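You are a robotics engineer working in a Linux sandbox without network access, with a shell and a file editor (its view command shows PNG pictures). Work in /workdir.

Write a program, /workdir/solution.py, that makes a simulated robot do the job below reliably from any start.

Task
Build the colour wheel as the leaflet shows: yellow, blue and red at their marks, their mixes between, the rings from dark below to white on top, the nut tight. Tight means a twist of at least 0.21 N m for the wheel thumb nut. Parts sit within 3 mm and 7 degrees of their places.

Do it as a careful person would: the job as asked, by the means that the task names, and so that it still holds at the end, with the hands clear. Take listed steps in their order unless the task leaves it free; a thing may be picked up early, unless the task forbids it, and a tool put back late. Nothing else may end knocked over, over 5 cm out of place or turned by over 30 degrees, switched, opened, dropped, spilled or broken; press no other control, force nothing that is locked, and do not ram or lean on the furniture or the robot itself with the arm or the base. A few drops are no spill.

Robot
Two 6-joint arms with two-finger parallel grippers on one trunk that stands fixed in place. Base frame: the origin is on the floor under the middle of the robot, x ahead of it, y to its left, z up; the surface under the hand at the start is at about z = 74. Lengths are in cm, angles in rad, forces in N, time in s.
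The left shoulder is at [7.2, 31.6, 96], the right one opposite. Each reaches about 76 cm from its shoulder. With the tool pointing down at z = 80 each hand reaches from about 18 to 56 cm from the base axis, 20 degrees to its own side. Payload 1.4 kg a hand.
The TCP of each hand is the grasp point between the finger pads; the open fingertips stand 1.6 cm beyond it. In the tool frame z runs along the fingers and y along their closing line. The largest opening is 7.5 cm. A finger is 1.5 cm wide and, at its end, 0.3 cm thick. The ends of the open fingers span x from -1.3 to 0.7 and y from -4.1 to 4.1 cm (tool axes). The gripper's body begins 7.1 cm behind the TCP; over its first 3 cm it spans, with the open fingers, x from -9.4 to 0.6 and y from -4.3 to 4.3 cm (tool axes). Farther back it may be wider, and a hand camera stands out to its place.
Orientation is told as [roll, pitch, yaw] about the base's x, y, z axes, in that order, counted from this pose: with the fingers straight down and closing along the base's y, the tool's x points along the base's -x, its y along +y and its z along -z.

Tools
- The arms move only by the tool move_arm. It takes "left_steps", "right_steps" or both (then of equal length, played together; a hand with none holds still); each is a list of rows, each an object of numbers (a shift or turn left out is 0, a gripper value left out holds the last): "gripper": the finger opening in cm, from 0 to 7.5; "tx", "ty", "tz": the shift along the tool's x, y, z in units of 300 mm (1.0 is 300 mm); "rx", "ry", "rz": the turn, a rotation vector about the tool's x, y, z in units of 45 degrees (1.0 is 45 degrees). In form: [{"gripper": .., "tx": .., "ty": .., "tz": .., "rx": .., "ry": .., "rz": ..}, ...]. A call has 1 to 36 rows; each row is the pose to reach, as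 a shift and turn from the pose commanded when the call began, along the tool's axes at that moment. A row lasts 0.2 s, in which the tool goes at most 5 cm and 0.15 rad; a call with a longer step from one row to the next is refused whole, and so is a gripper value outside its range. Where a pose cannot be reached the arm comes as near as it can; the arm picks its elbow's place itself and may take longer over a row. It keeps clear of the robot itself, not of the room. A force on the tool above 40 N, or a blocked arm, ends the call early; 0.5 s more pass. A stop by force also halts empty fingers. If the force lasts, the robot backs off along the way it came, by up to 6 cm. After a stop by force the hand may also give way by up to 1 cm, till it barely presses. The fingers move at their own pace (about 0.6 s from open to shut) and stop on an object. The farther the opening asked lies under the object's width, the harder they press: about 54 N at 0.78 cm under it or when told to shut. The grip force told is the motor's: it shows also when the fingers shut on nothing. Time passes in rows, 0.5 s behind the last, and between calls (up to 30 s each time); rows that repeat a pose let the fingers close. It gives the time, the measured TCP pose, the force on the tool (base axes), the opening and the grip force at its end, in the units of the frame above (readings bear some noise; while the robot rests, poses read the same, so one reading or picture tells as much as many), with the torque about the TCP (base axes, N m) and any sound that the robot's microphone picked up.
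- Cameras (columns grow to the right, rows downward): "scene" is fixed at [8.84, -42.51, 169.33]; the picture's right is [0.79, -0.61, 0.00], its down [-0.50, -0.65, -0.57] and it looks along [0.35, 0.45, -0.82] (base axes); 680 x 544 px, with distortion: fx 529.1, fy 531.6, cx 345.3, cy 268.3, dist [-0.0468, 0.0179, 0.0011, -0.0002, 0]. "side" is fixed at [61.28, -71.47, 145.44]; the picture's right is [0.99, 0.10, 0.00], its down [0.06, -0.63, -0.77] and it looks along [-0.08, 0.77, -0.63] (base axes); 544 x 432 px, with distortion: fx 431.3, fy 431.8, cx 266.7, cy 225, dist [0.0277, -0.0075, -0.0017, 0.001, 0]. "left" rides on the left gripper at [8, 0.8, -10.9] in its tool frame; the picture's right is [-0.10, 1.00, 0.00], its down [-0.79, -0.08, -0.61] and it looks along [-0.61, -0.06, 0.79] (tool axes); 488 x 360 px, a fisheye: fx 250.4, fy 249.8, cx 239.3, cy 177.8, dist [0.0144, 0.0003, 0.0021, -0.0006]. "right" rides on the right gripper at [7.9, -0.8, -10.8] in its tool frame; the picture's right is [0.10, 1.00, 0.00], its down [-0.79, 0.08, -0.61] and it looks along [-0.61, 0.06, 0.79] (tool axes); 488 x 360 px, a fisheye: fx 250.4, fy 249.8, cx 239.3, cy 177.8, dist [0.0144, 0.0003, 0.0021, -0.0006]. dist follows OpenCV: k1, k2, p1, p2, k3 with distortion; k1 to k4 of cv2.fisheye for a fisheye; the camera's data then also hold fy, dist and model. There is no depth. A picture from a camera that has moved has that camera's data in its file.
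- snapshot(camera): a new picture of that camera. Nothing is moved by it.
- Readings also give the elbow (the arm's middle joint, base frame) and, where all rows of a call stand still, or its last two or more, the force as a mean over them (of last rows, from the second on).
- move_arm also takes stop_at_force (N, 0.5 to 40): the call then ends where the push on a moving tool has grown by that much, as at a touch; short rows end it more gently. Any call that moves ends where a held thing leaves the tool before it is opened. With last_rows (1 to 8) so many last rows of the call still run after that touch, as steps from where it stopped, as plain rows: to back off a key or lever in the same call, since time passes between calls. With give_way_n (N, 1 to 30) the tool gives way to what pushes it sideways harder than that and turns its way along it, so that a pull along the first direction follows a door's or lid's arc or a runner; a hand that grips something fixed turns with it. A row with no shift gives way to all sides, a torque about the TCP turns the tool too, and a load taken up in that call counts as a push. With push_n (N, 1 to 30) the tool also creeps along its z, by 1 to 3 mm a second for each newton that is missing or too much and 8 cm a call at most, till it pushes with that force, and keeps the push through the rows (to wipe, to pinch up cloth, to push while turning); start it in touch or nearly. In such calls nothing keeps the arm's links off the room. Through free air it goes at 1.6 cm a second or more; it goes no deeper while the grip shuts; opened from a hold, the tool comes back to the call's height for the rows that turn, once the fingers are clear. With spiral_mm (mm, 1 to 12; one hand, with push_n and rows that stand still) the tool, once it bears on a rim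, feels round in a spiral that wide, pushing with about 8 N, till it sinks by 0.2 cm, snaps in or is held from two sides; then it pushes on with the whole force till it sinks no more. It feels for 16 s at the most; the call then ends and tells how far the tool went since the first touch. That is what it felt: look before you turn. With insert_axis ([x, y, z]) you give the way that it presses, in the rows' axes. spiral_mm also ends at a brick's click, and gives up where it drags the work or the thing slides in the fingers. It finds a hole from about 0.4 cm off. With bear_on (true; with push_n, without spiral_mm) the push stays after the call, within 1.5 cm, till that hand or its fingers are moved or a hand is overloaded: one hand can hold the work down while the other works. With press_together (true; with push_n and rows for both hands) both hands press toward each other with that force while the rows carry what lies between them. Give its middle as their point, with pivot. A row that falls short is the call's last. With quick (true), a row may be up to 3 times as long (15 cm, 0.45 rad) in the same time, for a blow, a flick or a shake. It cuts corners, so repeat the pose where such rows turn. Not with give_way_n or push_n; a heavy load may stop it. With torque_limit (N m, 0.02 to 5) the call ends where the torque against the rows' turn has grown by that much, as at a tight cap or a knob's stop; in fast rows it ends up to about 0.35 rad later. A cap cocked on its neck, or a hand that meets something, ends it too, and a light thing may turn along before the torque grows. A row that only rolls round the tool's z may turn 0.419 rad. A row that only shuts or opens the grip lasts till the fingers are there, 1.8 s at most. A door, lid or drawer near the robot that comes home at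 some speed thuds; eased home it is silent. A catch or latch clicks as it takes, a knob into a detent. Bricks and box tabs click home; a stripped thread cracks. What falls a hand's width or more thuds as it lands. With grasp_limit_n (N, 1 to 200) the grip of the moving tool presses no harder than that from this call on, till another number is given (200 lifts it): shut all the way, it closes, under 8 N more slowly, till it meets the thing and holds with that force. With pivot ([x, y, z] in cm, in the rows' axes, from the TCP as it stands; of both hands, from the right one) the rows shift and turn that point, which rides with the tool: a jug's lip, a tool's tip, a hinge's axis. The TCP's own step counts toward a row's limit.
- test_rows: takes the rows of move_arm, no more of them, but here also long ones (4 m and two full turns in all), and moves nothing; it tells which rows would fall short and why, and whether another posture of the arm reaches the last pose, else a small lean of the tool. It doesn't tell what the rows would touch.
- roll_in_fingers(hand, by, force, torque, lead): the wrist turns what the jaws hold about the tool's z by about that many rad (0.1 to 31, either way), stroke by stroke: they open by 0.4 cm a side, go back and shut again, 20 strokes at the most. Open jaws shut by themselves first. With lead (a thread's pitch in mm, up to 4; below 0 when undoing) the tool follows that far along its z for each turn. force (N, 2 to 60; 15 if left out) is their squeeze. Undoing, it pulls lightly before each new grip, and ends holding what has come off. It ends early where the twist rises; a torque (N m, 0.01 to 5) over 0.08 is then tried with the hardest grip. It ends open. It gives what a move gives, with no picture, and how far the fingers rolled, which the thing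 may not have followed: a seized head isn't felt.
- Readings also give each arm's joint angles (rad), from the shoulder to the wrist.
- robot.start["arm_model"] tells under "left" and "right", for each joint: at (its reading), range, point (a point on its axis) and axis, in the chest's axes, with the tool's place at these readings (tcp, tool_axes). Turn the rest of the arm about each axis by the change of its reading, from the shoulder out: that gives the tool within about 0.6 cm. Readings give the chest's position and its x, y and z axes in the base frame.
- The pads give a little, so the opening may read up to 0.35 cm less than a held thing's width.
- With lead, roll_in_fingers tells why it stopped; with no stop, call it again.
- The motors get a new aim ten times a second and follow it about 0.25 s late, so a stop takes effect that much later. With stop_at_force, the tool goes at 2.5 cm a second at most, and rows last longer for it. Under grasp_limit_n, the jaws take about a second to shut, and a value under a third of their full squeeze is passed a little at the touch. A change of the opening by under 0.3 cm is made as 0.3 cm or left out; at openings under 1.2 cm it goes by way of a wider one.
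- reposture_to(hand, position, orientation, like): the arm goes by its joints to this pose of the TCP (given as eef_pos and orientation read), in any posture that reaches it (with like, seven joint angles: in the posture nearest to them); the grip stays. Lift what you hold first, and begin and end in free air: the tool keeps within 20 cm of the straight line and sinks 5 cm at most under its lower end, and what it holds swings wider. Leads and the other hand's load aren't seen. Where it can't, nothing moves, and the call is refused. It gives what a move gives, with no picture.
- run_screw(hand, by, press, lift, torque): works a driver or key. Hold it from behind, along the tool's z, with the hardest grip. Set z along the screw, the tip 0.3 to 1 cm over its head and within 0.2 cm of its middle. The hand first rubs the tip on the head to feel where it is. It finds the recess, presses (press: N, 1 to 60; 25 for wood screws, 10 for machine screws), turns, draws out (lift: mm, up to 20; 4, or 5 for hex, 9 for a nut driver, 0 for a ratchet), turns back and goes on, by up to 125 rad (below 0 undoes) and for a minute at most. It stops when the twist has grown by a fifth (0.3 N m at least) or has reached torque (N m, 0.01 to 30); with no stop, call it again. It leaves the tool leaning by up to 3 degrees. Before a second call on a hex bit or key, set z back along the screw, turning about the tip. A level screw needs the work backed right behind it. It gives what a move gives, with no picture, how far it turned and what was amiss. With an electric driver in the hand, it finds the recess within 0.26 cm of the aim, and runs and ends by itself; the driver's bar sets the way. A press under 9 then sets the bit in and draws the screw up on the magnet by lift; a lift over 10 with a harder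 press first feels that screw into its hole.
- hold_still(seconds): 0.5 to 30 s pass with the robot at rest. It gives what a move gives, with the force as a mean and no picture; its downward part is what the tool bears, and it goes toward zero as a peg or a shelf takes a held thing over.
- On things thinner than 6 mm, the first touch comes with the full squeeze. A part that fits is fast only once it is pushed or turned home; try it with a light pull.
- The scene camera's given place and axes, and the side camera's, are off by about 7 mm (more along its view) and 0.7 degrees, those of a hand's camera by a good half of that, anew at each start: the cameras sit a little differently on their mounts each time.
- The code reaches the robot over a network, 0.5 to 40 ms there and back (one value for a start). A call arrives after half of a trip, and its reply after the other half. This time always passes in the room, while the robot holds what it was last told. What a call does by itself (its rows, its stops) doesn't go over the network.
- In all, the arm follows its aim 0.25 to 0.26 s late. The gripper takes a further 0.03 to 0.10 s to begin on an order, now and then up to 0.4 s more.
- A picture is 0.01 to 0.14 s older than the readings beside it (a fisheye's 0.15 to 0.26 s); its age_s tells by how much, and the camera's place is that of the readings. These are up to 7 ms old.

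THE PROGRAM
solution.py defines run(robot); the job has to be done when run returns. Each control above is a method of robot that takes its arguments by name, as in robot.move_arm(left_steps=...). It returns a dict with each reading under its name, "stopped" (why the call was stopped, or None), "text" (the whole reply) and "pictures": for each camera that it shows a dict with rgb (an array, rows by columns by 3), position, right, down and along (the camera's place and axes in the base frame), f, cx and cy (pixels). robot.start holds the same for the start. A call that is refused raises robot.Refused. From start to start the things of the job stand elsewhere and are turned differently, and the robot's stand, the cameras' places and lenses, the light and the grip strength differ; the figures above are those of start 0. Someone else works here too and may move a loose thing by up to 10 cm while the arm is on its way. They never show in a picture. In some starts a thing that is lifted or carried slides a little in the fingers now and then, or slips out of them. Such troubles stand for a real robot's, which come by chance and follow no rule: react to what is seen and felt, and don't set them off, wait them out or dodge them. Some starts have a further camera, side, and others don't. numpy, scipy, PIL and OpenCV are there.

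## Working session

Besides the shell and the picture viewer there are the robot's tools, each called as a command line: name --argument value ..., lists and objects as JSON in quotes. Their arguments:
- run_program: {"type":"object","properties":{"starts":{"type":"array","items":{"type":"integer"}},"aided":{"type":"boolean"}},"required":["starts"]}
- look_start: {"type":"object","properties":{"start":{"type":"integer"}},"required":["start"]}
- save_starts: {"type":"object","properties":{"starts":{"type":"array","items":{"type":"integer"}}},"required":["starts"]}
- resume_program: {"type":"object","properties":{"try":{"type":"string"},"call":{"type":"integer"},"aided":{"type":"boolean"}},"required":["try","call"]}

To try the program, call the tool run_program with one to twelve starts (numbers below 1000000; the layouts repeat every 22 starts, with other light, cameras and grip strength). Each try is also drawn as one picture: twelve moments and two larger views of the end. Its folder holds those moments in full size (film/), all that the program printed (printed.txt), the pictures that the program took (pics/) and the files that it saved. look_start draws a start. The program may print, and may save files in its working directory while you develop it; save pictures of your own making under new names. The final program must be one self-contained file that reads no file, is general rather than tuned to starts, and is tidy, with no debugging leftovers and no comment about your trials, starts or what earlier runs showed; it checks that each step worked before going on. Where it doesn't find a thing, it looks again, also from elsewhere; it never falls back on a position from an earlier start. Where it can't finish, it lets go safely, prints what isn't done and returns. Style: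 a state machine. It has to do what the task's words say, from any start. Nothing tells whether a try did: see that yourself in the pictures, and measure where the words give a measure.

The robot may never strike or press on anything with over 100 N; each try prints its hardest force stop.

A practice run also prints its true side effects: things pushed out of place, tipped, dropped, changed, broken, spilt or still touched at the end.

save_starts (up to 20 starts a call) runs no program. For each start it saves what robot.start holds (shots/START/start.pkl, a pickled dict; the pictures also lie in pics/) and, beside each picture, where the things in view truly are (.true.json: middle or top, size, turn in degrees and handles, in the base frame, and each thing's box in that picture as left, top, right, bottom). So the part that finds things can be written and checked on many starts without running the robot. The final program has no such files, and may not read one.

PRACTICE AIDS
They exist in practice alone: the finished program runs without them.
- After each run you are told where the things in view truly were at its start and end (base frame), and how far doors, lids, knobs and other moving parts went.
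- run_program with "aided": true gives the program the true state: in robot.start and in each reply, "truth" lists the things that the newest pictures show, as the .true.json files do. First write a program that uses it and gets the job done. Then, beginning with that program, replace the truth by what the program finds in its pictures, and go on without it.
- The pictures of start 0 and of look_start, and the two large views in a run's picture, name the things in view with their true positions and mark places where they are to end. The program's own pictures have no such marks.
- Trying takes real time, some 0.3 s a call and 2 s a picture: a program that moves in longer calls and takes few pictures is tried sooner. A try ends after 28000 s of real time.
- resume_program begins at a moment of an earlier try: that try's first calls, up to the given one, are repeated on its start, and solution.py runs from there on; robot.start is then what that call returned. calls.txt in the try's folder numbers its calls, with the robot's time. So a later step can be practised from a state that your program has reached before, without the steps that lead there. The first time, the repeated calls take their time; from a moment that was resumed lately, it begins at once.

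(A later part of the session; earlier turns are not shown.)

```bash
cd /workdir; cat src/p3*.py src/p4*.py
```

```text
def spread(sideways, vertical, tilt, yaw):
    return np.array([sideways, sideways, vertical, tilt * DEG, tilt * DEG, yaw * DEG])


def track_wheel(view, shape, T, doubt):
    """The wheel near T; doubt is how far off that may be, in cm."""
    best = refine(view, shape, T, spread(1, 1, 3, 3) * max(doubt, 0.5), reaches=(6, 4, 3, 2, 2))
    whiteness = np.log(view.hsv[..., 2] * (1 - view.hsv[..., 1]) + 0.05) / 0.3
    for _ in range(3 if doubt > 0.5 or best.support < 0.6 else 0):
        guess = search(view, shape, whiteness, T, spread(1, 1, 3.5, 3.5) * max(doubt, 0.4) * 0.7,
                       {LIGHT: 1, BORDER: -1, FOLD: -1}, view.eye, (0.7, 0.55, 0.4, 0.3, 0.2, 0.15), 400)[0]
        best = max(best, refine(view, shape, guess, spread(1, 1, 3, 3) * max(doubt, 0.5), T), key=lambda f: f.support)
        if best.support > 0.7:
            break
    return best


def track_part(view, part, starts, doubt, rounds=(0.5, 0.4, 0.3, 0.2)):
    """The part near the best of several poses, each of which may be off by doubt."""
    field = likeness(view.hsv, part.colour)
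    if part.name in ('white', 'nut', 'sand'):
        field *= np.clip(view.hsv[..., 2], 0, 1.2) ** (3 if part.name == 'white' else 0.5) * 1.3
    guesses = [(*search(view, part.shape, field, T, doubt, {BORDER: 1, FOLD: 1, DARK: -1}, blur=rounds), T)
               for T in starts]
    guesses.sort(key=lambda guess: -guess[1])
    reach = np.clip(0.25 * view.focal[0] / norm(starts[0][:3, 3] - view.eye), 2, 5)
    pairs = [(guess, T) for guess, _, T in guesses[:5]] + [(starts[0], starts[0])]
    return max((refine(view, part.shape, guess, doubt, T, (reach, reach * 0.7, 2, 2)) for guess, T in pairs),
               key=lambda fit: fit.support)


def floor_under(points, board, wheel, margin=0.0):
    on_board = (abs(apply(inv(board), points)[:, :2]) < BOARD_HALF + margin).all(1)
    on_wheel = norm(points[:, :2] - wheel[:2, 3], axis=1) < DISC_RADIUS + margin
    return np.where(on_wheel, DISC_Z, np.where(on_board, BOARD_Z, TABLE_Z))


def resting_poses(part, T, board, wheel):
    """How the part can lie at about the place and heading of T: flat, or tipped over an edge."""
    flat, poses = level(T, 0), []
    outline = apply(flat, part.body.edges['point'])
    for margin in (0, -0.8, 0.8):
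        *slope, z = linprog([0, 0, 1], -np.c_[outline[:, :2] - T[:2, 3], np.ones(len(outline))],
                            -floor_under(outline, board, wheel, margin), bounds=(None, None)).x
        rest = nudge(flat, np.array([0, 0, z + part.height / 2, slope[1], -slope[0], 0]))
        if all(norm(rest - other) > 0.25 for other in poses):
            poses.append(rest)
    return poses


def headings(part, T):
    return [T @ turn(UP * k * 45 * DEG) for k in range(1 if part.round else 8)]


def track_lying(view, part, T, board, wheel, doubt):
    """The part as it rests within about doubt cm of T, turned in any way."""
    starts = [rest for turned in headings(part, T) for rest in resting_poses(part, turned, board, wheel)]
    rough = track_part(view, part, starts, spread(doubt, 0.4, 5, 18))
    fit = track_part(view, part, resting_poses(part, rough.T, board, wheel), spread(0.3, 0.3, 1.5, 4), (0.3, 0.2))
    return fit if fit.support > rough.support - 0.1 else rough


class TopView:
    """A picture laid out on a level grid over the table."""
    STEP = 0.4

    def __init__(self, view, z):
        x, y = np.meshgrid(np.arange(16, 79, self.STEP), np.arange(-72, 80, self.STEP), indexing='ij')
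        self.points = np.stack([x, y, np.full_like(x, z)], -1)
        uv = view.project(self.points)
        self.hsv = cv2.cvtColor(sample(view.light, uv) ** (1 / GAMMA), cv2.COLOR_RGB2HSV)
        self.clear = (sample(view.blind, uv) == 0).astype(np.float32)

    def mean(self, field, inside, size):
        """The mean of a field over a region, given as a test of x and y, laid about every grid point."""
        steps = np.arange(-round(size / self.STEP), round(size / self.STEP) + 1) * self.STEP
        kernel = inside(*np.meshgrid(steps, steps, indexing='ij')).astype(np.float32)
        return cv2.filter2D((field * self.clear).astype(np.float32), -1, kernel / kernel.sum(),
                            borderType=cv2.BORDER_CONSTANT)

    def band(self, field, inner, outer):
        return self.mean(field, lambda x, y: (np.hypot(x, y) >= inner) & (np.hypot(x, y) <= outer), outer)

    def peaks(self, score, count, floor, apart):
        score, found = score.copy(), []
        while len(found) < count and score.max() > floor:
            found.append(self.points[np.unravel_index(score.argmax(), score.shape)])
            score[norm(self.points - found[-1], axis=2) < apart] = floor
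        return found


def white_of(view, wheel):
    """The colour of the wheel's face in this picture, if enough of it shows."""
    uv = view.project(apply(wheel, np.c_[np.r_[circle(4.5, 24), circle(11.9, 36)], np.zeros(60)]))
    colours = sample(view.rgb, uv)[sample(view.blind, uv) == 0].astype(float)
    if len(colours) < 16:
        return None
    return np.median(colours[colours.min(1) >= np.median(colours.min(1))], 0)


def find_wheel(view, shape, fitted):
    """The wheel anywhere on the table: a white disc, turned so that its three marks and its blocks match."""
    top = TopView(view, DISC_Z)
    white = top.hsv[..., 2] * (1 - top.hsv[..., 1])
    score = (top.band(white, 2.5, 6) + top.band(white, 11, 12.8)) / 2 - top.band(white, 13.5, 17)
    patches = [(name, 12.2, 0) for name in ('yellow', 'blue', 'red')]
    patches += [(part.name, 9.5, part.height) for part in fitted if not part.round]
    for name, _, _ in patches[3:]:
        score += np.minimum(top.band(likeness(top.hsv, COLOURS[name]), 5.5, 11), 0.05) * 2
    fields = {name: likeness(view.hsv, COLOURS[name]) for name, _, _ in patches}
    best, yaws = Fit(None, 0.0, 0), np.arange(0, 360, 2) * DEG
    for centre in top.peaks(score, 8, 0.0, 8):
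        match = 0
        for name, radius, height in patches:
            angles = yaws[:, None] + (np.linspace(-6, 6, 5) - 30 * HUES.index(name)) * DEG
            spots = centre + np.stack([radius * np.cos(angles), radius * np.sin(angles), height + 0 * angles], -1)
            match = match + sample(fields[name], view.project(spots)).mean(1)
        guess = upright(centre, yaws[np.argmax(match)])
        fit = refine(view, shape, guess, spread(1, 1, 0.8, 5), reaches=(4, 3, 3, 2, 2))
        if fit.support < 0.5 and match.max() > 0.3 * len(patches):
            for reach in (14, 8):
                fit = refine(view, shape, fit.T, spread(2, 1, 1.5, 8), guess, (reach, reach, reach / 2, 3, 2, 2))
        best = max(best, fit, key=lambda fit: fit.support)
        if best.support > 0.5:
            break
    return best


def find_board(view, wheel):
    """The grey board under the wheel: the pose of the middle of its top."""
    top = TopView(view, BOARD_Z)
    grey = likeness(top.hsv, COLOURS['board']) - 0.5

    def inside(x, y, margin=0.0):
        return (abs(x) < BOARD_HALF[0] + margin) & (abs(y) < BOARD_HALF[1] + margin)

    score = (top.mean(grey, lambda x, y: inside(x, y) & ~inside(x, y, -3), 44)
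             - top.mean(grey, lambda x, y: inside(x, y, 3) & ~inside(x, y), 47))
    score -= 0.03 * norm(top.points - wheel[:3, 3], axis=2)
    shape = Shape([loop(oblong(0, *BOARD_HALF), 0, 1.5, BORDER, colour='board')])
    fit = refine(view, shape, shift(top.peaks(score, 1, -9, 1)[0]), spread(1, 0.3, 0.3, 2), reaches=(5, 4, 3, 2))
    return level(fit.T, BOARD_Z)


def face_colour(view, part, T):
    """Hue, saturation and value of the part's upper face."""
    lift = part.height / 2 * np.sign(apply(inv(T), view.eye)[2])
    spots = np.c_[part.corners[:, :2] * 0.72, np.full(len(part.corners), lift)]
    rgb = np.median(sample(view.light, view.project(apply(T, spots))), 0) ** (1 / GAMMA)
    return cv2.cvtColor(rgb[None, None].astype(np.float32), cv2.COLOR_RGB2HSV)[0, 0]


def candidates(view, top, part, board, wheel):
    """Fits of the part at the places where its colour stands out, each with a score."""
    like = likeness(top.hsv, part.colour)
    if part.name == 'white':
        like *= np.clip(top.hsv[..., 2], 0, 1.2) ** 3
    score = top.band(like, 0.7, part.width * 0.4) - 0.8 * top.band(like, part.width * 0.8, part.width * 0.8 + 1)
    if part.round:
        shade = np.log(top.hsv[..., 2] + 0.05)
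        score += 0.7 * np.clip(top.band(shade, 0.8, 1.3) - top.band(shade, 0, 0.45), 0, 0.6) * top.band(like, 0.7, 1.5)
    found = []
    for spot in top.peaks(score, 3, max(0.2, 0.55 * score.max()), 3.5):
        z = floor_under(spot + np.c_[circle(2, 8), np.zeros(8)], board, wheel).mean() + part.height / 2
        place = view.eye + (spot - view.eye) * (z + part.height / 2 - view.eye[2]) / (spot[2] - view.eye[2])
        fit = track_lying(view, part, shift(place), board, wheel, 0.8)
        if sample(view.blind, view.project(apply(fit.T, part.corners))).mean() < 0.4:
            found.append((fit.support * likeness(face_colour(view, part, fit.T), part.colour), fit.T))
    return found


def find_parts(view, parts, board, wheel):
    """Poses by name of those of the parts that the picture shows; no two get the same thing."""
    top = TopView(view, BOARD_Z + 1.3)
    things, scores = [], {}
    for row, part in enumerate(parts):
        looks = [part, Part('nut', 'glint')] if part.name == 'nut' else [part]
        for score, T in (found for look in looks for found in candidates(view, top, look, board, wheel)):
            column = next((i for i, p in enumerate(things) if norm(p - T[:3, 3]) < 3.0), len(things))
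            things += [T[:3, 3]] * (column == len(things))
            if score > scores.get((row, column), (0.3,))[0]:
                scores[row, column] = score, T
    table = np.zeros((len(parts), len(things)))
    for key, (score, _) in scores.items():
        table[key] = score
    return {parts[row].name: scores[row, column][1] for row, column in zip(*linear_sum_assignment(-table))
            if (row, column) in scores}


# ---------------------------------------------------------------------------- the arms

STIFFNESS = np.array([80, 80, 80, 40, 10, 10])                  # N m/rad
FRICTION = np.array([7, 27, 18, 20, 17, 14]) / 1000             # how far a moving joint trails its aim
BACKLASH = np.array([0.2, 0.11, 0.05, 0.16, 0.2, 0.22]) * DEG
SMALLEST_STEP = np.array([2, 3, 4, 5, 6, 8]) / 1000
AIM_MIN = np.maximum(Q_MIN + 0.005, [-9, -9, 0.3, -9, -9, -9])     # the elbow is never asked to be quite straight
# What the readings miss: joint offsets, sag under weight, the stand's pose, the tool's pose.
ERROR_MEAN = np.r_[np.array([0, 0.5, 0, -1, 0, 0, 0, 0.02, -0.03, 0.24, -0.1, 0]) * DEG,
                   0.2, 0, -0.1, 0, -0.5 * DEG, 0, 0, 0, -0.1, 0, 0, 0]
ERROR_SPREAD = np.r_[np.array([1.5, 1.5, 1.5, 3, 3, 3, 0.01, 0.04, 0.04, 0.25, 0.2, 0.01]) * DEG,
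                     spread(1, 0.3, 0.3, 0.5), spread(0.06, 0.08, 0.3, 0.3)]


class Interrupted(Exception):
    """A move ended early, or can't be made."""


def true_joints(q, errors):
    fore = q[1] + q[2] - math.pi / 2
    wrist = fore + q[3] - math.pi / 2
    on_wrist = -1.3 * math.sin(wrist) * math.sin(q[4])
    on_elbow = on_wrist + 5.5 * math.cos(fore - 0.2)
    weight = [0, on_elbow + 8 * math.sin(q[1]), on_elbow, on_wrist, -math.cos(wrist) * math.cos(q[4]), 0]
    return q + errors[:6] + errors[6:12] * weight


def eased(count):
    t = np.arange(1, count + 1) / count
    return t * t * (3 - 2 * t)


class Arm:
    """One arm. Its joints are soft and stick, so each aim leads the wanted angle by the joint's friction."""

    def __init__(self, robot, hand):
        self.robot, self.hand = robot, hand
        self.mount, self.white = nominal_mount(hand), None
        self.lead = np.array([FRICTION, FRICTION]) + BACKLASH
        self.rest = pose(tool_axes(SIDE[hand] * 50 * DEG, 8 * DEG), [23, SIDE[hand] * 51, 100])
        self.aim, self.astray, self.calibrated = None, True, False
        self.set_errors(ERROR_MEAN)
        self.read(robot.start)

    def set_errors(self, errors):
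        self.errors = errors
        self.stand, self.wrist = nudge(np.eye(4), errors[12:18]), nudge(np.eye(4), errors[18:])

    def read(self, reply):
        self.reply, self.opening = reply, reply[self.hand + '_opening']
        motors = np.delete(reply[self.hand + '_joint angles'], 2)
        if self.hand == 'left':
            motors = motors * [-1, 1, 1, 1, -1, -1] + [0, 0, 0, 0, math.pi, 0]
        if self.aim is None:
            self.aim = motors
        self.q = motors - BACKLASH * np.clip((self.aim - motors) / FRICTION, -1, 1)

    def pose_at(self, q):
        return self.stand @ forward(self.hand, true_joints(q, self.errors)) @ self.wrist

    @property
    def T(self):
        return self.pose_at(self.q)

    @property
    def shoulder(self):
        return apply(self.stand, SHOULDER[self.hand])

    @property
    def twist(self):
        """The torque on the tool about the vertical."""
        return self.reply[self.hand + '_torque'][2]

    def distance(self, place):
        return norm((place - self.shoulder)[:2])

    def solve(self, T):
        """Joints for a pose, and the room that is left to the arm's limits, roughly in cm."""
        wanted, slack = inverse(self.hand, inv(self.stand) @ T @ inv(self.wrist))
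        q = 2 * wanted - true_joints(wanted, self.errors)
        q += wanted - true_joints(q, self.errors)
        camera = apply(T, [9.5, 0, -11.5]) - self.shoulder
        body_room = math.hypot(camera[0], camera[1]) - 12 + max(0.0, -8 - camera[2])
        return q, min(slack - 0.25, body_room, 15 * (np.minimum(q - Q_MIN, Q_MAX - q).min() - 0.04))

    def resync(self):
        """After a stop or a row that fell short the commanded pose is unknown; this sets it to where the arm stands."""
        T = forward(self.hand, self.q)
        angles = Rotation.from_matrix(T[:3, :3] @ TOOL_DOWN).as_euler('xyz')
        try:
            reply = self.robot.reposture_to(hand=self.hand, position=T[:3, 3].tolist(), orientation=angles.tolist())
        except self.robot.Refused:
            return
        self.aim, self.astray = None if reply['stopped'] else self.q, bool(reply['stopped'])
        self.read(reply)

    def command(self, aims, opening=None, **options):
        """Sends the aims as rows, with further rows between any that lie too far apart."""
        rows, last = [], self.aim
        for aim in aims:
            step = offset(forward(self.hand, aim), forward(self.hand, last))
            count = math.ceil(max(norm(step[:3]) / 4.6, norm(step[3:]) / 0.14, 1e-9))
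            rows += [last + (aim - last) * (k + 1) / count for k in range(count)]
            last = aim
        for first in range(0, len(rows), 36):
            origin, steps = inv(forward(self.hand, self.aim)), []
            for aim in rows[first:first + 36]:
                T = origin @ forward(self.hand, aim)
                values = np.r_[T[:3, 3] / 30, rotvec(T[:3, :3]) / (45 * DEG)].tolist()
                steps.append(dict(zip(('tx', 'ty', 'tz', 'rx', 'ry', 'rz'), values)))
                if opening is not None:
                    steps[-1]['gripper'] = float(np.clip(opening, 0, 7.5))
            reply = self.robot.move_arm(**{self.hand + '_steps': steps}, **options)
            if reply['stopped'] or 'out of reach' in reply['text']:
                self.aim, self.astray = None, True
                self.read(reply)
                raise Interrupted
            self.aim = aim
            self.read(reply)

    def follow(self, path, opening=None, force=(0, 0, 0), twist=(0, 0, 0), rest=3, **options):
        """Takes the joints along a path, the tool pushing with a force (N) and a twist (N m) in base axes."""
        path = np.array([self.q] + list(path))
        push, aims = np.clip(self.aim - self.q, -self.lead[1], self.lead[0]), []
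        senses = np.sign(np.diff(path, axis=0).round(6)) * (np.ptp(path, axis=0) > SMALLEST_STEP)
        for last, q, sense in zip(path, path[1:], senses):
            load = jacobian(self.hand, q).T @ np.r_[np.divide(force, 100), twist] / STIFFNESS
            wanted = np.where(sense == 0, push, np.where(sense > 0, self.lead[0], -self.lead[1]))
            reversal = np.linspace(push, wanted, 1 + math.ceil(abs(wanted - push).max() / 0.035 - 0.3))[1:]
            aims += list(last + reversal + load) + [q + wanted + load]
            push = wanted
        self.command(np.clip(aims + aims[-1:] * rest, AIM_MIN, Q_MAX - 0.005), opening, **options)

    def travel(self, path, opening=None):
        """Follows a path through free air, and learns each joint's friction from how far it trails at the end."""
        if self.astray:
            self.resync()
        self.follow(path, opening)
        self.astray |= (abs(self.aim - self.q) > FRICTION + 0.035).any()
        run = path[-1] - path[max(-5, -len(path))]
        trail = (self.aim - self.q) * np.sign(run)
        for lead, driven in zip(self.lead, (run > 0.025, run < -0.025)):
            lead += 0.25 * np.clip(trail - lead, -0.4 * FRICTION, 0.4 * FRICTION) * driven

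    def leg(self, a, b):
        """An eased path from one set of joint angles to another."""
        step = offset(self.pose_at(b), self.pose_at(a))
        count = math.ceil(1.5 * max(norm(step[:3]) / 3.8, norm(step[3:]) / 0.125, abs(b - a).max() / 0.125) + 2)
        return [a + (b - a) * share for share in eased(count)]

    def slide(self, goal, pace=0.8, start=None, **options):
        """Straight to a pose, at about pace cm a row."""
        start = self.T if start is None else start
        step = offset(goal, start)
        count = math.ceil(max(norm(step[:3]) / pace, norm(step[3:]) / 0.06) + 2)
        self.follow([self.solve(nudge(start, step * share))[0] for share in eased(count)], **options)

    def swing(self, centre, hold, angle, **options):
        """Turns the tool about the z axis of a pose; hold is the tool in that pose's axes."""
        shares = eased(math.ceil(abs(angle) / (5.5 * DEG)) + 2)
        self.follow([self.solve(centre @ turn(UP * angle * share) @ hold)[0] for share in shares], **options)

    def senses(self, goal):
        """The way in which each joint turns as the tool comes down to a pose."""
        return np.where(self.solve(goal)[0] >= self.solve(raised(goal, 2))[0], 1, -1)

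    def settle(self, goal, senses, rise=2.0):
        """Comes down to a pose from above, each joint from a given side, so that its friction and play repeat."""
        end, top = self.solve(goal)[0], self.solve(raised(goal, rise))[0]
        down = np.maximum((end - top) * senses, 0) * senses
        swing = np.maximum(0.022 - abs(down), 0) * senses
        early = np.r_[eased(3), np.ones(4)]
        path = [end - down * (1 - share) - swing * (1 - part) for share, part in zip(eased(7), early)]
        self.follow(self.leg(self.q, end - down) + [end - down - swing] + path)

    def grip(self, opening, squeeze=200):
        self.command([self.aim] * (4 if squeeze == 200 else 8), opening, grasp_limit_n=squeeze)

    def look(self, masked=True):
        view = View(self.robot.snapshot(camera=self.hand)['pictures'][self.hand])
        if self.white is not None:
            view.balance(self.white)
        view.T = self.mount
        if masked:
            view.cover(PALM, 3)
            for side in (1, -1):
                for points in (FINGER_TIP, FINGER_ROOT):
                    view.cover(finger_points(points, side, self.opening), 2)
        view.T = self.T @ self.mount
        return view

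    def find_fingers(self):
        """Learns where the hand camera really sits, from the outline of the open fingers."""
        view = self.look(masked=False)
        view.T = self.mount
        fit = refine(view, finger_shape(self.opening), np.eye(4), spread(0.3, 0.3, 1.5, 1.5), reaches=(16, 10, 6, 3, 2))
        if fit.support > 0.75:
            self.mount = inv(fit.T) @ self.mount
        return fit.support > 0.75

    def calibrate(self, sightings):
        """Fits the arm's errors to pairs of joint angles and the pose in which the tool truly was."""
        def misfit(errors):
            self.set_errors(errors)
            misses = [offset(self.pose_at(q), T) / spread(0.12, 0.12, 0.25, 0.25) for q, T in sightings]
            return np.r_[np.ravel(misses), (errors - ERROR_MEAN) / ERROR_SPREAD]

        self.set_errors(least_squares(misfit, self.errors, x_scale=ERROR_SPREAD, loss='soft_l1', f_scale=2,
                                      max_nfev=8).x)
```

```bash
cd /workdir; cat src/p5*.py
```

```text
# ---------------------------------------------------------------------------- room to move, and grasps

def grid(xs, ys, zs):
    return np.array([[x, y, z] for x in xs for y in ys for z in zs], float)


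FINGER_SKIN = np.array([[x, y, z] for z, thick in ((1.62, 0.2), (1, 0.3), (0.3, 0.4), (-0.5, 0.5), (-1.5, 0.7),
                                                   (-2.7, 1.2), (-4, 1.7), (-5.5, 2.4))
                        for x in np.linspace(0.85 * z - 1.8, 0.87, round(4 - 0.7 * z)) for y in (0.05, thick)])
HAND_BULK = np.r_[grid(np.linspace(-9.4, 0.95, 8), np.linspace(-6, 6, 9), [-6.5]),
                  grid([-9.4, 0.95], np.linspace(-5, 5, 7), [-8.3, -10.1]),
                  extrude(circle(3.3, 12), -13, -17) + [-4.4, 0, 0],
                  grid(np.linspace(0, 7, 6), [0], [-11.2]),
                  grid([7.3, 10.2], [-2.3, -0.8, 0.8, 2.3], [-11.8]), grid([8.7], [-2.3, -0.8, 0.8, 2.3], [-10.3])]


def finger_skin(opening):
    return np.r_[finger_points(FINGER_SKIN, 1, opening), finger_points(FINGER_SKIN, -1, opening)]


class Relief:
    """How high things stand on the table, once with a narrow and once with a wide berth round them."""
    STEP, CORNER = 0.2, np.array([10.0, -85.0])

    def __init__(self, board, wheel, parts):
        self.narrow = np.full((400, 850), TABLE_Z, np.float32)
        self.add(extrude(oblong(0, 17, 45), 0, 91))                                       # the robot's own stand
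        if board is not None:
            self.add(apply(board, extrude(oblong(0, *BOARD_HALF), 0, 0)))
            self.add(apply(board, extrude(oblong(BOARD_HALF[0] + 12, 7.5, 27), 0, 35)))   # the leaflet behind it
        if wheel is not None:
            self.add(apply(wheel, extrude(circle(DISC_RADIUS, 24), 0, 0)))
            self.add(apply(wheel, extrude(circle(0.6, 8), 0, POST_HEIGHT)))
            for angle in np.arange(12) * 30 * DEG:
                self.add(apply(wheel @ turn(UP * angle), extrude(oblong(PEG_RADIUS, 0.8, 0.4), 0, PEG_HEIGHT)))
        for part in parts:
            self.add(apply(wheel @ part.seat if part.fitted else part.T, part.corners))
        self.wide = cv2.dilate(self.narrow, cv2.getStructuringElement(cv2.MORPH_ELLIPSE, (13, 13)))

    def cells(self, points):
        return ((points[..., :2] - self.CORNER) / self.STEP).round().astype(np.int32)

    def add(self, points):
        mask = np.zeros(self.narrow.shape, np.uint8)
        cv2.fillConvexPoly(mask, cv2.convexHull(np.ascontiguousarray(self.cells(points)[:, ::-1])), 1)
        np.maximum(self.narrow, points[:, 2].max(), out=self.narrow, where=mask > 0)

    def height(self, points, wide=False):
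        cells = np.clip(self.cells(points), 0, np.array(self.narrow.shape) - 1)
        return (self.wide if wide else self.narrow)[cells[..., 0], cells[..., 1]]

    def headroom(self, T, points, wide=False):
        points = apply(T, points)
        return (points[:, 2] - self.height(points, wide)).min()


def route(arm, relief, goal, points):
    """The lowest way to a pose, up, across and down, on which these points of the hand clear everything."""
    start, end = arm.T, arm.solve(goal)[0]
    for z in min(start[2, 3], goal[2, 3]) + np.array([0, 2.5, 5, 8, 12, 17, 23]):
        a, b = (arm.solve(raised(T, z - T[2, 3]))[0] if z > T[2, 3] + 0.5 else q
                for T, q in ((start, arm.q), (goal, end)))
        if all(relief.headroom(arm.pose_at(q), points, wide=True) > 1.3
               for q in np.linspace(a, b, 3 * len(arm.leg(a, b)))):
            break
    stops = [arm.q, a, b, end]
    return [q for a, b in zip(stops, stops[1:]) if a is not b for q in arm.leg(a, b)]


def facing(arm, target, spot, lean, roll=0.0):
    """The tool's pose in which the target lies at a spot given in tool axes."""
    R = tool_axes(heading(target - arm.shoulder), lean * DEG, roll * DEG)
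    return pose(R, target - R @ spot)


def viewpoints(arm, relief, target, distances):
    """Poses from which the hand camera sees a place; first those from which it shows near by and a little aslant."""
    rated = []
    for distance, lean, (roll, aside) in product(distances, range(-10, 51, 10),
                                                 ((0, 0), (90, 0), (-90, 0), (90, 0.4), (-90, -0.4))):
        T = facing(arm, target, [4.5 - distance / 8, aside * distance, distance], lean, roll)
        slant = math.acos(unit(apply(T, arm.mount[:3, 3]) - target)[2])
        rated.append((distance / 8 + abs(slant / DEG - 32) / 10 + abs(roll) / 70, T))
    for _, T in sorted(rated, key=lambda entry: entry[0]):
        if arm.solve(T)[1] > 1 and relief.headroom(T, np.r_[finger_skin(7.5), HAND_BULK], wide=True) > 1.5:
            yield T


def sighting_poses(arm, relief, target, count):
    """Widely differing poses from which the hand camera sees the wheel, in the order of a short tour."""
    found = []
    for _ in range(600):
        aside, lean, roll, *spot = RANDOM.uniform([-1.3, 0, -1.7, -3, -6, 13], [1.3, 0.8, 1.7, 8, 6, 21])
        R = tool_axes(heading(target - arm.shoulder) + aside, lean, roll - aside)
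        T = pose(R, target - R @ spot)
        q, room = arm.solve(T)
        if room > 1.5 and relief.headroom(T, np.r_[finger_skin(7.5), HAND_BULK], wide=True) > 3.5:
            found.append((q * [3, 2, 1, 1, 1, 0.5], T))
    chosen, tour = found[:1], []
    while len(chosen) < min(count, len(found)):
        chosen.append(max(found, key=lambda entry: min(norm(entry[0] - q) for q, _ in chosen)))
    while chosen:
        last = tour[-1] if tour else facing(arm, target, [0, 0, 0], 20)
        tour.append(chosen.pop(np.argmin([norm((T - last)[:3, :3]) for _, T in chosen]))[1])
    return tour


Grasp = namedtuple('Grasp', 'T width final cost')           # T: the tool in the part's axes; final: fit for the seat
Plan = namedtuple('Plan', 'cost arm grasp opening direct')  # direct: the part isn't set down on its way


def pinch(part, direction, lean, along=0.0, gap=0.4):
    """The tool in a part's axes, its lowest corner gap above the part's foot, and the width between its fingers."""
    R = tool_axes(0, lean)
    tip = FINGER_TIP[[0, 2]] @ R.T
    place = np.array([along - 0.8 * math.sin(lean), 0, gap - part.height / 2 - tip[:, 2].min()])
    outline = part.body.edges['point'] @ rot(UP * direction)
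    ahead = outline[:, 0] - place[0]
    across = outline[(ahead < tip[1, 0] + 0.9) & (ahead > tip[0, 0] - 0.5 - 1.5 * math.tan(lean)), 1]
    place[1] = (across.min() + across.max()) / 2
    return turn(UP * direction) @ pose(R, place), np.ptp(across)


def square_grasps(part):
    """Ways to hold a part for fitting it: a block by its inner and outer face, the nut with the wrist above it."""
    if part.round:
        ways = [(k * 15 * DEG, 0, 0.35) for k in range(24)]
    else:
        ways = [(side * 90 * DEG, along, gap) for side in (1, -1)
                for along, gap in ((0, 0.4), (0.5, 0.4), (-0.5, 0.4), (0, 0.75))]
    return [Grasp(pinch(part, direction, degrees * DEG, along, gap)[0], part.width,
                  part.name != 'nut' or 15 <= degrees <= 25, ((degrees - 10) / 25) ** 2 + 2 * abs(along) + 3 * gap - 1)
            for degrees in range(-15, 56, 5) for direction, along, gap in ways]


def fetching_grasps(part):
    """Further ways to hold a part, good only for bringing it to a better place; across corners as a last resort."""
    found = []
    for degrees in range(0, 86, 5):
        shallow = degrees >= 30 and not part.round
        for direction in np.arange(0, 360, 15):
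            skew = 0 if part.round else abs((direction + 45) % 90 - 45)
            for along in ((0, -0.5, -1) if shallow else (0,)) if skew <= 15 or degrees >= 55 else ():
                for gap in (0.4, 0.8, 1.1) if degrees >= 55 else (0.4, 0.8):
                    cost = 1 + min(degrees, 50) / 40 + (skew / 12) ** 1.5 + 2 * along ** 2 + 2 * gap - 0.8
                    found.append(Grasp(*pinch(part, direction * DEG, degrees * DEG, along, gap), False, cost))
    return found


def strain(arm, T, rise=3.5):
    """A cost for working at a pose and above it: small in the middle of the arm's range, infinite outside."""
    q, room = arm.solve(T)
    if room > 0:
        room = min(room, arm.solve(raised(T, rise))[1])
    if room <= 0:
        return math.inf
    flatness = max(0, tilt_of(T) / DEG - 40)
    return 1.5 / (room + 0.1) + 0.15 * (q[4] - math.pi / 2) ** 2 + 0.05 * q[5] ** 2 + 0.25 * flatness


def free_opening(relief, T, width, spares=(1.8, 1.3, 0.9)):
    """The opening with which the hand can stand round a part without touching anything else, if there is one."""
    if relief.headroom(T, HAND_BULK, wide=True) > 0.4:
        for opening in np.minimum(7.5, np.add(width, spares)):
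            if opening >= width + min(spares) and min(relief.headroom(T, finger_skin(gap))
                                                      for gap in (opening + 0.4, width + 0.2)) > 0.1:
                return opening
    return None


def seating(arm, relief, wheel, part, hold, play=0.0):
    """The cost of bringing a part to its seat with the tool at hold, and the part's pose on the wheel when let go.

    A block may be let go as much as play above its seat.
    """
    if not part.round:
        T = wheel @ part.seat @ hold
        cost = strain(arm, T)
        free = cost < math.inf and free_opening(relief, raised(T, play), part.width, (0.6,))
        return cost if free else math.inf, part.seat
    rise = POST_HEIGHT + 2.5 - part.seat[2, 3]
    if part.name == 'nut':
        seat, sweep = nut_stroke(arm, raised(wheel @ part.seat, 1.5), hold)
        cost = strain(arm, seat @ hold, 2.5) + 2 * (MAX_SWEEP - sweep) if sweep > 50 * DEG else math.inf
        return cost, inv(wheel) @ seat
    seats = [turn(UP * k * 15 * DEG) @ part.seat for k in range(24)]
    costs = [strain(arm, wheel @ seat @ hold, rise) for seat in seats]
    for index in np.argsort(costs)[:4]:
        for fall in np.arange(0, 3.7 if costs[index] < math.inf else 0, 0.4):
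            seat = raised(seats[index], fall)
            if relief.headroom(wheel @ seat @ hold, HAND_BULK, wide=True) > 0.5:
                return costs[index] + 0.15 * fall, seat
    return math.inf, part.seat


MAX_SWEEP = 120 * DEG


def nut_stroke(arm, nut, hold):
    """The nut's pose where a stroke of the hand begins, and how far the hand can turn it clockwise from there."""
    middle = upright(nut[:3, 3], heading(nut[:3, 3] - arm.shoulder) - heading(hold[:3, 2]))
    for sweep in np.linspace(MAX_SWEEP, 0, 13):
        if min(arm.solve(middle @ turn(UP * side * sweep / 2) @ hold)[1] for side in (1, -1)) > 1.8:
            break
    return middle @ turn(UP * sweep / 2), sweep


def seat_options(arms, relief, wheel, part):
    """Each (cost, arm, grasp) with which the part can be brought to its seat, the cheapest first."""
    options, known = [], {}
    for index, grasp in enumerate(square_grasps(part)):
        for arm in arms if grasp.final else []:
            key = arm.hand, index // 24 if part.round else index
            if key not in known:
                known[key] = seating(arm, relief, wheel, part, grasp.T)[0]
            if known[key] < math.inf:
                options.append((grasp.cost + known[key], arm, grasp))
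    return sorted(options, key=lambda option: option[0])


def picks(options, relief, T, count, shunned=()):
    """The cheapest of some (cost, arm, grasp) with which a part lying at T can be taken."""
    ranked = [(cost + strain(arm, T @ grasp.T) + 3 * sum(norm((T @ grasp.T - S)[:3, :3]) < 0.3 for S in shunned),
               arm, grasp) for cost, arm, grasp in options if arm.distance(T[:3, 3]) < 75]
    found = []
    for cost, arm, grasp in sorted(ranked, key=lambda option: option[0]):
        opening = cost < math.inf and len(found) < count and free_opening(relief, T @ grasp.T, grasp.width)
        if opening:
            found.append(Plan(cost + max(0.0, grasp.width + 1.8 - opening), arm, grasp, opening, True))
    return sorted(found, key=lambda plan: plan.cost)


def clear_places(relief, part):
    """Places on the table or the board with nothing near, where the part could be set down."""
    around = np.c_[np.r_[circle(1.5, 6), circle(3.5, 12), circle(5.5, 20)], np.zeros(38)]
    for place in grid(np.arange(25, 60, 3), np.arange(-44, 57, 4), [0]):
        floor = relief.height(place + around, wide=True)
        if floor.max() < BOARD_Z + 0.1 and np.ptp(relief.height(place + around[:18], wide=True)) < 0.1:
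            yield place + UP * (relief.height(place) + part.height / 2)


def stance(part, hold):
    """How a held part meets a level floor: flat, or tipped where the hand would otherwise lie too low."""
    T = turn(hold[:3, 1] * max(0.0, math.acos(-hold[2, 2]) - 45 * DEG))
    return raised(T, -part.height / 2 - apply(T, part.corners)[:, 2].min())


def staging(arm, relief, part, hold, width, finals):
    """The cost of setting a held part down and taking it anew for its seat, and where it would lie."""
    held, places = stance(part, hold) @ hold, []
    finals = finals[:48 if part.round else 8]
    taker = finals[0][1] if finals else arm
    for place in clear_places(relief, part):
        yaw = heading(place - arm.shoulder) - heading(np.cross(held[:3, 1], UP))
        cost = strain(arm, upright(place, yaw) @ held) + norm(place - part.T[:3, 3]) / 30
        places.append((cost + abs(taker.distance(place) - 42) / 6, place, yaw))
    found = [(math.inf, None)]
    for _, place, yaw in sorted(places, key=lambda entry: entry[0])[:16:2]:
        for stop in (upright(place, yaw + k * 22.5 * DEG) for k in range(-4, 5, 4 if part.round else 1)):
            cost = strain(arm, stop @ held) + norm(place - part.T[:3, 3]) / 60
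            if cost < math.inf and free_opening(relief, raised(stop @ held, 0.5), width):
                found.append((cost + min([plan.cost for plan in picks(finals, relief, stop, 1)] + [30]), stop))
    return min(found, key=lambda entry: entry[0])


def make_plan(arms, relief, part, finals, shunned):
    """How to take a part: straight to its seat if that goes well, else to a better place. None: out of reach."""
    plans = picks(finals, relief, part.T, 4, shunned)
    if not plans or plans[0].cost > 6:
        options = [(grasp.cost, arm, grasp) for grasp in square_grasps(part) + fetching_grasps(part) for arm in arms]
        for plan in picks(options, relief, part.T, 6, shunned)[::3]:
            onward = staging(plan.arm, relief, part, plan.grasp.T, plan.grasp.width, finals)[0]
            plans.append(plan._replace(cost=plan.cost + 2 + onward, direct=False))
    return min((plan for plan in plans if plan.cost < math.inf), key=lambda plan: plan.cost, default=None)
```

```bash
cd /workdir; sed -n 1,300p src/p6*.py
```

```text
# ---------------------------------------------------------------------------- the job

WORK_DISTANCE = 38.5    # how far before the shoulders the wheel has to stand for all of it to be in reach
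LOOKOUTS = [(42, 8), (62, 12), (62, 42), (40, 42), (45, 64)]    # places to search from above, mirrored for each arm
PATIENCE = 18           # attempts at one step
GENTLE = 15             # N: a squeeze that doesn't shoot a block out by its slanted sides
RUBS = [(0.9, 0), (-0.6, 0), (0, 0.6), (0, -0.6)]    # out, in and across, for a part that hasn't found its way on
NUT_OPENING = 4.7
NUT_TWIST = 0.34        # N m over the reading for a nut that runs free; 0.21 is asked for


class WheelLost(Exception):
    """The wheel isn't where it was last seen."""


class Job:
    """The state machine: each state is a method that returns the next state."""

    def __init__(self, robot):
        self.robot = robot
        self.arms = [Arm(robot, hand) for hand in SIDE]
        self.parts = [Part(name) for name in LEAFLET_ORDER]
        self.bare_wheel = wheel_shape()
        self.wheel = self.home = self.board = self.scene = None
        self.arm = self.part = self.plan = None
        self.hold = self.nut_hold = None    # the tool in the axes of the part it carries, and of the nut it turns
        self.shunned, self.free_twists = [], [0.1]
        self.attempts = self.misses = 0
        self.lost, self.reviewed = True, False

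    def run(self, state):
        while state is not None and self.attempts < 2 * PATIENCE:
            try:
                state = state()
            except WheelLost:
                self.lost, state = True, self.recover
            except (Interrupted, self.robot.Refused):
                self.attempts, state = self.attempts + 1, self.recover
        missing = [part.name for part in self.parts if not part.fitted]
        if missing:
            print('Not done: these parts are not fitted:', ', '.join(missing))
        if self.displaced() > 4:
            print('Not done: the wheel is not back in its place.')

    # What is known, and how to get about in it.

    def relief(self, without=None):
        return Relief(self.board, self.wheel,
                      [part for part in self.parts if part is not without and (part.fitted or part.T is not None)])

    def built(self):
        return sum((part.body.moved(part.seat) for part in self.parts if part.fitted), self.bare_wheel)

    def displaced(self):
        return 0.0 if self.home is None else norm((self.wheel - self.home)[:2, 3])

    def work_place(self):
        return np.array([np.mean([arm.shoulder[0] for arm in self.arms]) + WORK_DISTANCE, *self.wheel[1:3, 3]])

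    def held(self):
        return self.arm.T @ inv(self.hold)

    def height_over(self, seat):
        return apply(inv(seat), self.held()[:3, 3])[2]

    def on_stud(self, wheel, T):
        """Whether the part in hand is the nut, and at this pose has begun to run down its thread."""
        miss = (inv(wheel) @ T - self.part.seat)[:3, 3]
        return self.part.name == 'nut' and norm(miss[:2]) < 0.5 and abs(miss[2]) < 1.3

    def park(self):
        if self.arm is not None and norm((self.arm.T - self.arm.rest)[:3, 3]) > 3:
            self.travel(self.arm, self.arm.rest, 7.5 if self.hold is None else None)

    def travel(self, arm, goal, opening=None):
        """Moves one arm, and what it holds, through free air; the other arm makes room first."""
        if arm is not self.arm:
            self.park()
        self.arm = arm
        points = np.r_[finger_skin(arm.opening), finger_skin(opening or 0), HAND_BULK]
        if self.hold is not None:
            points = np.r_[points, apply(inv(self.hold), self.part.body.edges['point'])]
        arm.travel(route(arm, self.relief(None if self.hold is None else self.part), goal, points), opening)

    # Looking.

    def overview(self):
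        """The fixed camera's picture, with the arms out of its way."""
        self.park()
        view = View(self.robot.snapshot(camera='scene')['pictures']['scene'])
        if self.scene is not None:
            view.T = self.scene[0]
            view.balance(self.scene[1])
        return view

    def lookouts(self):
        """Pictures of the whole table: first the fixed camera's, then the hands' from one place after another."""
        yield self.overview()
        for arm in self.arms if self.hold is None else [self.arm]:
            for x, y in LOOKOUTS:
                place = np.array([x, SIDE[arm.hand] * y, TABLE_Z]) + RANDOM.uniform(-3, 3, 3) * [1, 1, 0]
                goal = next(viewpoints(arm, self.relief(), place, (25, 32)), None)
                if goal is not None:
                    self.travel(arm, goal, 7.5 if self.hold is None else None)
                    yield arm.look()

    def look_at(self, place, distances, variant=0):
        """A hand camera's picture of a place; each variant is taken from elsewhere."""
        relief = self.relief()
        arms = sorted(self.arms, key=lambda arm: arm.distance(place) - 5 * (arm is self.arm))
        views = [(arm, goal) for arm in arms for goal in viewpoints(arm, relief, place, distances)]
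        if not views:
            return self.overview()
        self.travel(*views[variant * 7 % len(views)], 7.5)
        return self.arm.look()

    def sight_wheel(self, view, doubt):
        """The wheel's pose as this picture has it."""
        fit = track_wheel(view, self.built(), self.wheel, doubt)
        if fit.support < 0.4:
            fit = track_wheel(view, self.built(), self.wheel, doubt + 1.2)
        if fit.support < 0.4:
            raise WheelLost
        self.wheel = level(fit.T, DISC_Z)
        return fit.T

    def accept(self, part, fit):
        """Updates where a loose part lies; False if the fit is too poor for that."""
        if fit.support > 0.5:
            floor = floor_under(apply(fit.T, part.corners), self.board, self.wheel).max()
            flat = tilt_of(fit.T) < 8 * DEG and abs(fit.T[2, 3] - part.height / 2 - floor) < 0.6
            part.T = level(fit.T, fit.T[2, 3]) if flat else fit.T
        return fit.support > 0.5

    def sight_part(self, view, part, doubt):
        """Whether the picture shows a part just about where it is thought to be."""
        return self.accept(part, track_part(view, part, [part.T], doubt))

    def sight_lying(self, view, part):
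        """Whether the picture shows a part near its place, however it is turned and whatever it lies on."""
        fit = track_lying(view, part, part.T, self.board, self.wheel, 0.8)
        if fit.support < 0.7:
            farther = track_lying(view, part, part.T, self.board, self.wheel, 1.8)
            perched = track_part(view, part, headings(part, part.T), spread(0.8, 0.8, 12, 18))
            fit = max(fit, farther, key=lambda fit: fit.support)
            fit = perched if perched.support > fit.support + 0.08 else fit
        return self.accept(part, fit)

    def sight_held(self, view):
        """Updates how the part sits in the fingers, as far as the picture shows it, and masks it out."""
        camera, view.T = view.T, self.arm.mount
        fit = Fit(inv(self.hold), 0.45, 0)
        for doubt in ([0.2, 0.08, 0.2, 1 * DEG, 4 * DEG, 1 * DEG], [0.7, 0.15, 0.7, 4 * DEG, 15 * DEG, 4 * DEG]):
            if fit.support < 0.65:
                fit = max(fit, track_part(view, self.part, [inv(self.hold)], np.array(doubt), (0.3, 0.2, 0.15)),
                          key=lambda fit: fit.support)
        view.cover(apply(fit.T, self.part.corners), 4)
        view.T, self.hold = camera, inv(fit.T)

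    def sight_seat(self, seat):
        """Looks at the held part and the wheel together, and gives the seat's pose."""
        view = self.arm.look()
        self.sight_held(view)
        return self.sight_wheel(view, 0.3) @ seat

    def seated(self, wheel, part):
        miss = offset(inv(wheel) @ part.T, part.seat)
        return norm(miss[:2]) < 0.3 and abs(miss[2]) < 0.35 and (part.round or abs(miss[5]) < 7 * DEG)

    # Handling.

    def approach(self, arm, grasp, opening):
        """Brings the open fingers down round the part, correcting by sight; False if it has gone or is in the way."""
        part, planned = self.part, self.part.T
        self.travel(arm, raised(planned @ grasp, 3.8), opening)
        if not self.sight_part(arm.look(), part, spread(0.4, 0.4, 4, 5)) or norm((part.T - planned)[:2, 3]) > 1.3:
            return False
        goal = part.T @ grasp
        arm.settle(goal, arm.senses(goal), 2.6)
        miss = offset(goal, arm.T)
        if norm(miss[:3]) > 0.35:
            arm.settle(nudge(goal, np.clip(miss, -0.6, 0.6)), arm.senses(goal), 2.6)
        if norm(offset(goal, arm.T)[:3]) > 0.9:
            self.shunned.append(goal)
            arm.slide(raised(arm.T, 4))
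            return False
        return True

    def release(self, opening):
        """Eases off, then opens the fingers."""
        self.arm.follow([self.arm.q])
        if self.hold is not None:
            self.part.T, self.hold = self.held(), None
        self.arm.grip(opening)

    def let_go(self, spare, rise):
        self.release(self.arm.opening + spare)
        self.arm.slide(raised(self.arm.T, rise))

    def thread(self, seat, hover, entry, sweep=0.0):
        """Lines the held part up over its peg or post and lets it down to entry, turning it by sweep if it's the nut.

        The seat is given in the wheel's axes, and the heights are counted from it. Gives the seat as it was seen
        once the part has gone on, else None.
        """
        arm = self.arm
        aimed = self.wheel @ raised(seat, hover) @ self.hold
        self.travel(arm, raised(aimed, 2.5))
        senses = arm.senses(aimed)
        for _ in range(6):
            arm.settle(aimed, senses)
            seen = self.sight_seat(seat)
            miss = offset(seen @ shift(UP * hover) @ self.hold, arm.T)
            aimed = nudge(aimed, miss)
            if arm.solve(aimed)[1] < -0.7:
                break
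            if norm(miss[:3]) > 0.6 or norm(miss[3:]) > 3 * DEG:
                continue
            lowered = raised(aimed, entry - hover)
            arm.settle(lowered, senses)
            if sweep:
                arm.swing(raised(seen, entry), self.hold, -sweep, force=-3 * UP)
            for x, y in [] if sweep else [(0, 0)] + RUBS:
                if self.height_over(seen) > entry + 0.12:
                    arm.slide(shift(seen[:3, :3] @ [x, y, 0]) @ lowered, pace=0.25, force=-2.5 * UP, rest=2)
            if self.height_over(seen) < entry + 0.12:
                return seen
            arm.slide(raised(arm.T, 2))
            if sweep:
                arm.swing(raised(seen, 2) @ turn(-UP * sweep), self.hold, sweep)
        return None

    def stroke(self, start, sweep):
        """Turns the gripped nut in steps that shorten as it binds; True once it resists with the wanted twist."""
        turned, twists = 0.0, [0.0]
        while turned < sweep - DEG:
            step = min(sweep - turned, (18 if twists[-1] < 0.1 else 5 if twists[-1] < NUT_TWIST else 1.5) * DEG)
            path = [start @ turn(-UP * (turned + step * share)) @ self.nut_hold for share in (1 / 3, 2 / 3, 1)]
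            self.arm.follow([self.arm.solve(T)[0] for T in path], force=-UP, rest=1)
            turned += step
            twists.append(self.arm.twist - np.median(self.free_twists))
            if twists[-1] < 0.15:
                self.free_twists.append(self.arm.twist)
            if min(twists[-2:]) >= NUT_TWIST:
                return True
        return False

    def move_wheel(self, place):
        """Grips the post, or the rings on it, takes some of the weight and slides the wheel to a place."""
        fitted = [part for part in self.parts if part.fitted]
        height = 5.6 if sum(part.round for part in fitted) in (2, 3) else 4.0
        middle, way = self.wheel[:3, 3] + UP * height, (place - self.wheel[:3, 3]) * [1, 1, 0]
        arm = min(self.arms, key=lambda arm: max(arm.distance(middle), arm.distance(place)))
        self.travel(arm, raised(facing(arm, middle, [-0.3, 0, 0.4], 37), 7), 7.5)
        grip = facing(arm, apply(self.sight_wheel(arm.look(), 0.5), UP * height), [-0.3, 0, 0.4], 37)
        arm.slide(grip)
        arm.grip(0)
        goal = shift(way) @ grip
        try:
            for _ in range(3 if arm.opening > 0.5 else 0):
                arm.slide(goal, force=unit(way) * 6 + (3 + len(fitted) / 8) * UP, rest=2)
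                miss = way - offset(arm.T, grip)[:3] * [1, 1, 0]
                if norm(miss) < 0.8:
                    break
                goal = shift(np.clip(miss, -2, 2)) @ goal
            arm.follow([arm.q] * 3)
        finally:
            self.wheel = shift(offset(arm.T, grip)[:3] * [1, 1, 0]) @ self.wheel
        arm.grip(7.5)
        arm.slide(raised(arm.T, 8))
        self.sight_wheel(arm.look(), 1.0)

    # States: getting ready.

    def begin(self):
        """Takes both arms out of the fixed camera's way."""
        for arm in self.arms:
            arm.travel(arm.leg(arm.q, arm.solve(arm.rest)[0]), 7.5)
        return self.choose

    def choose(self):
        """Takes up what is due next; every step comes back here, whether it has worked or not."""
        part = next((part for part in self.parts if not part.fitted), None)
        if part is not self.part:
            self.part, self.shunned, self.attempts, self.misses = part, [], 0, 0
        self.attempts += 1
        if self.attempts > PATIENCE:
            return self.withdraw if self.hold is None else self.set_down
        if self.lost:
            return self.locate_wheel
        if self.hold is not None:
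            return self.carry
        if part is None:
            if not self.reviewed:
                return self.review
            return self.return_wheel if self.displaced() > (2 if self.attempts < 5 else 4) else self.withdraw
        if part.T is None:
            return self.survey
```

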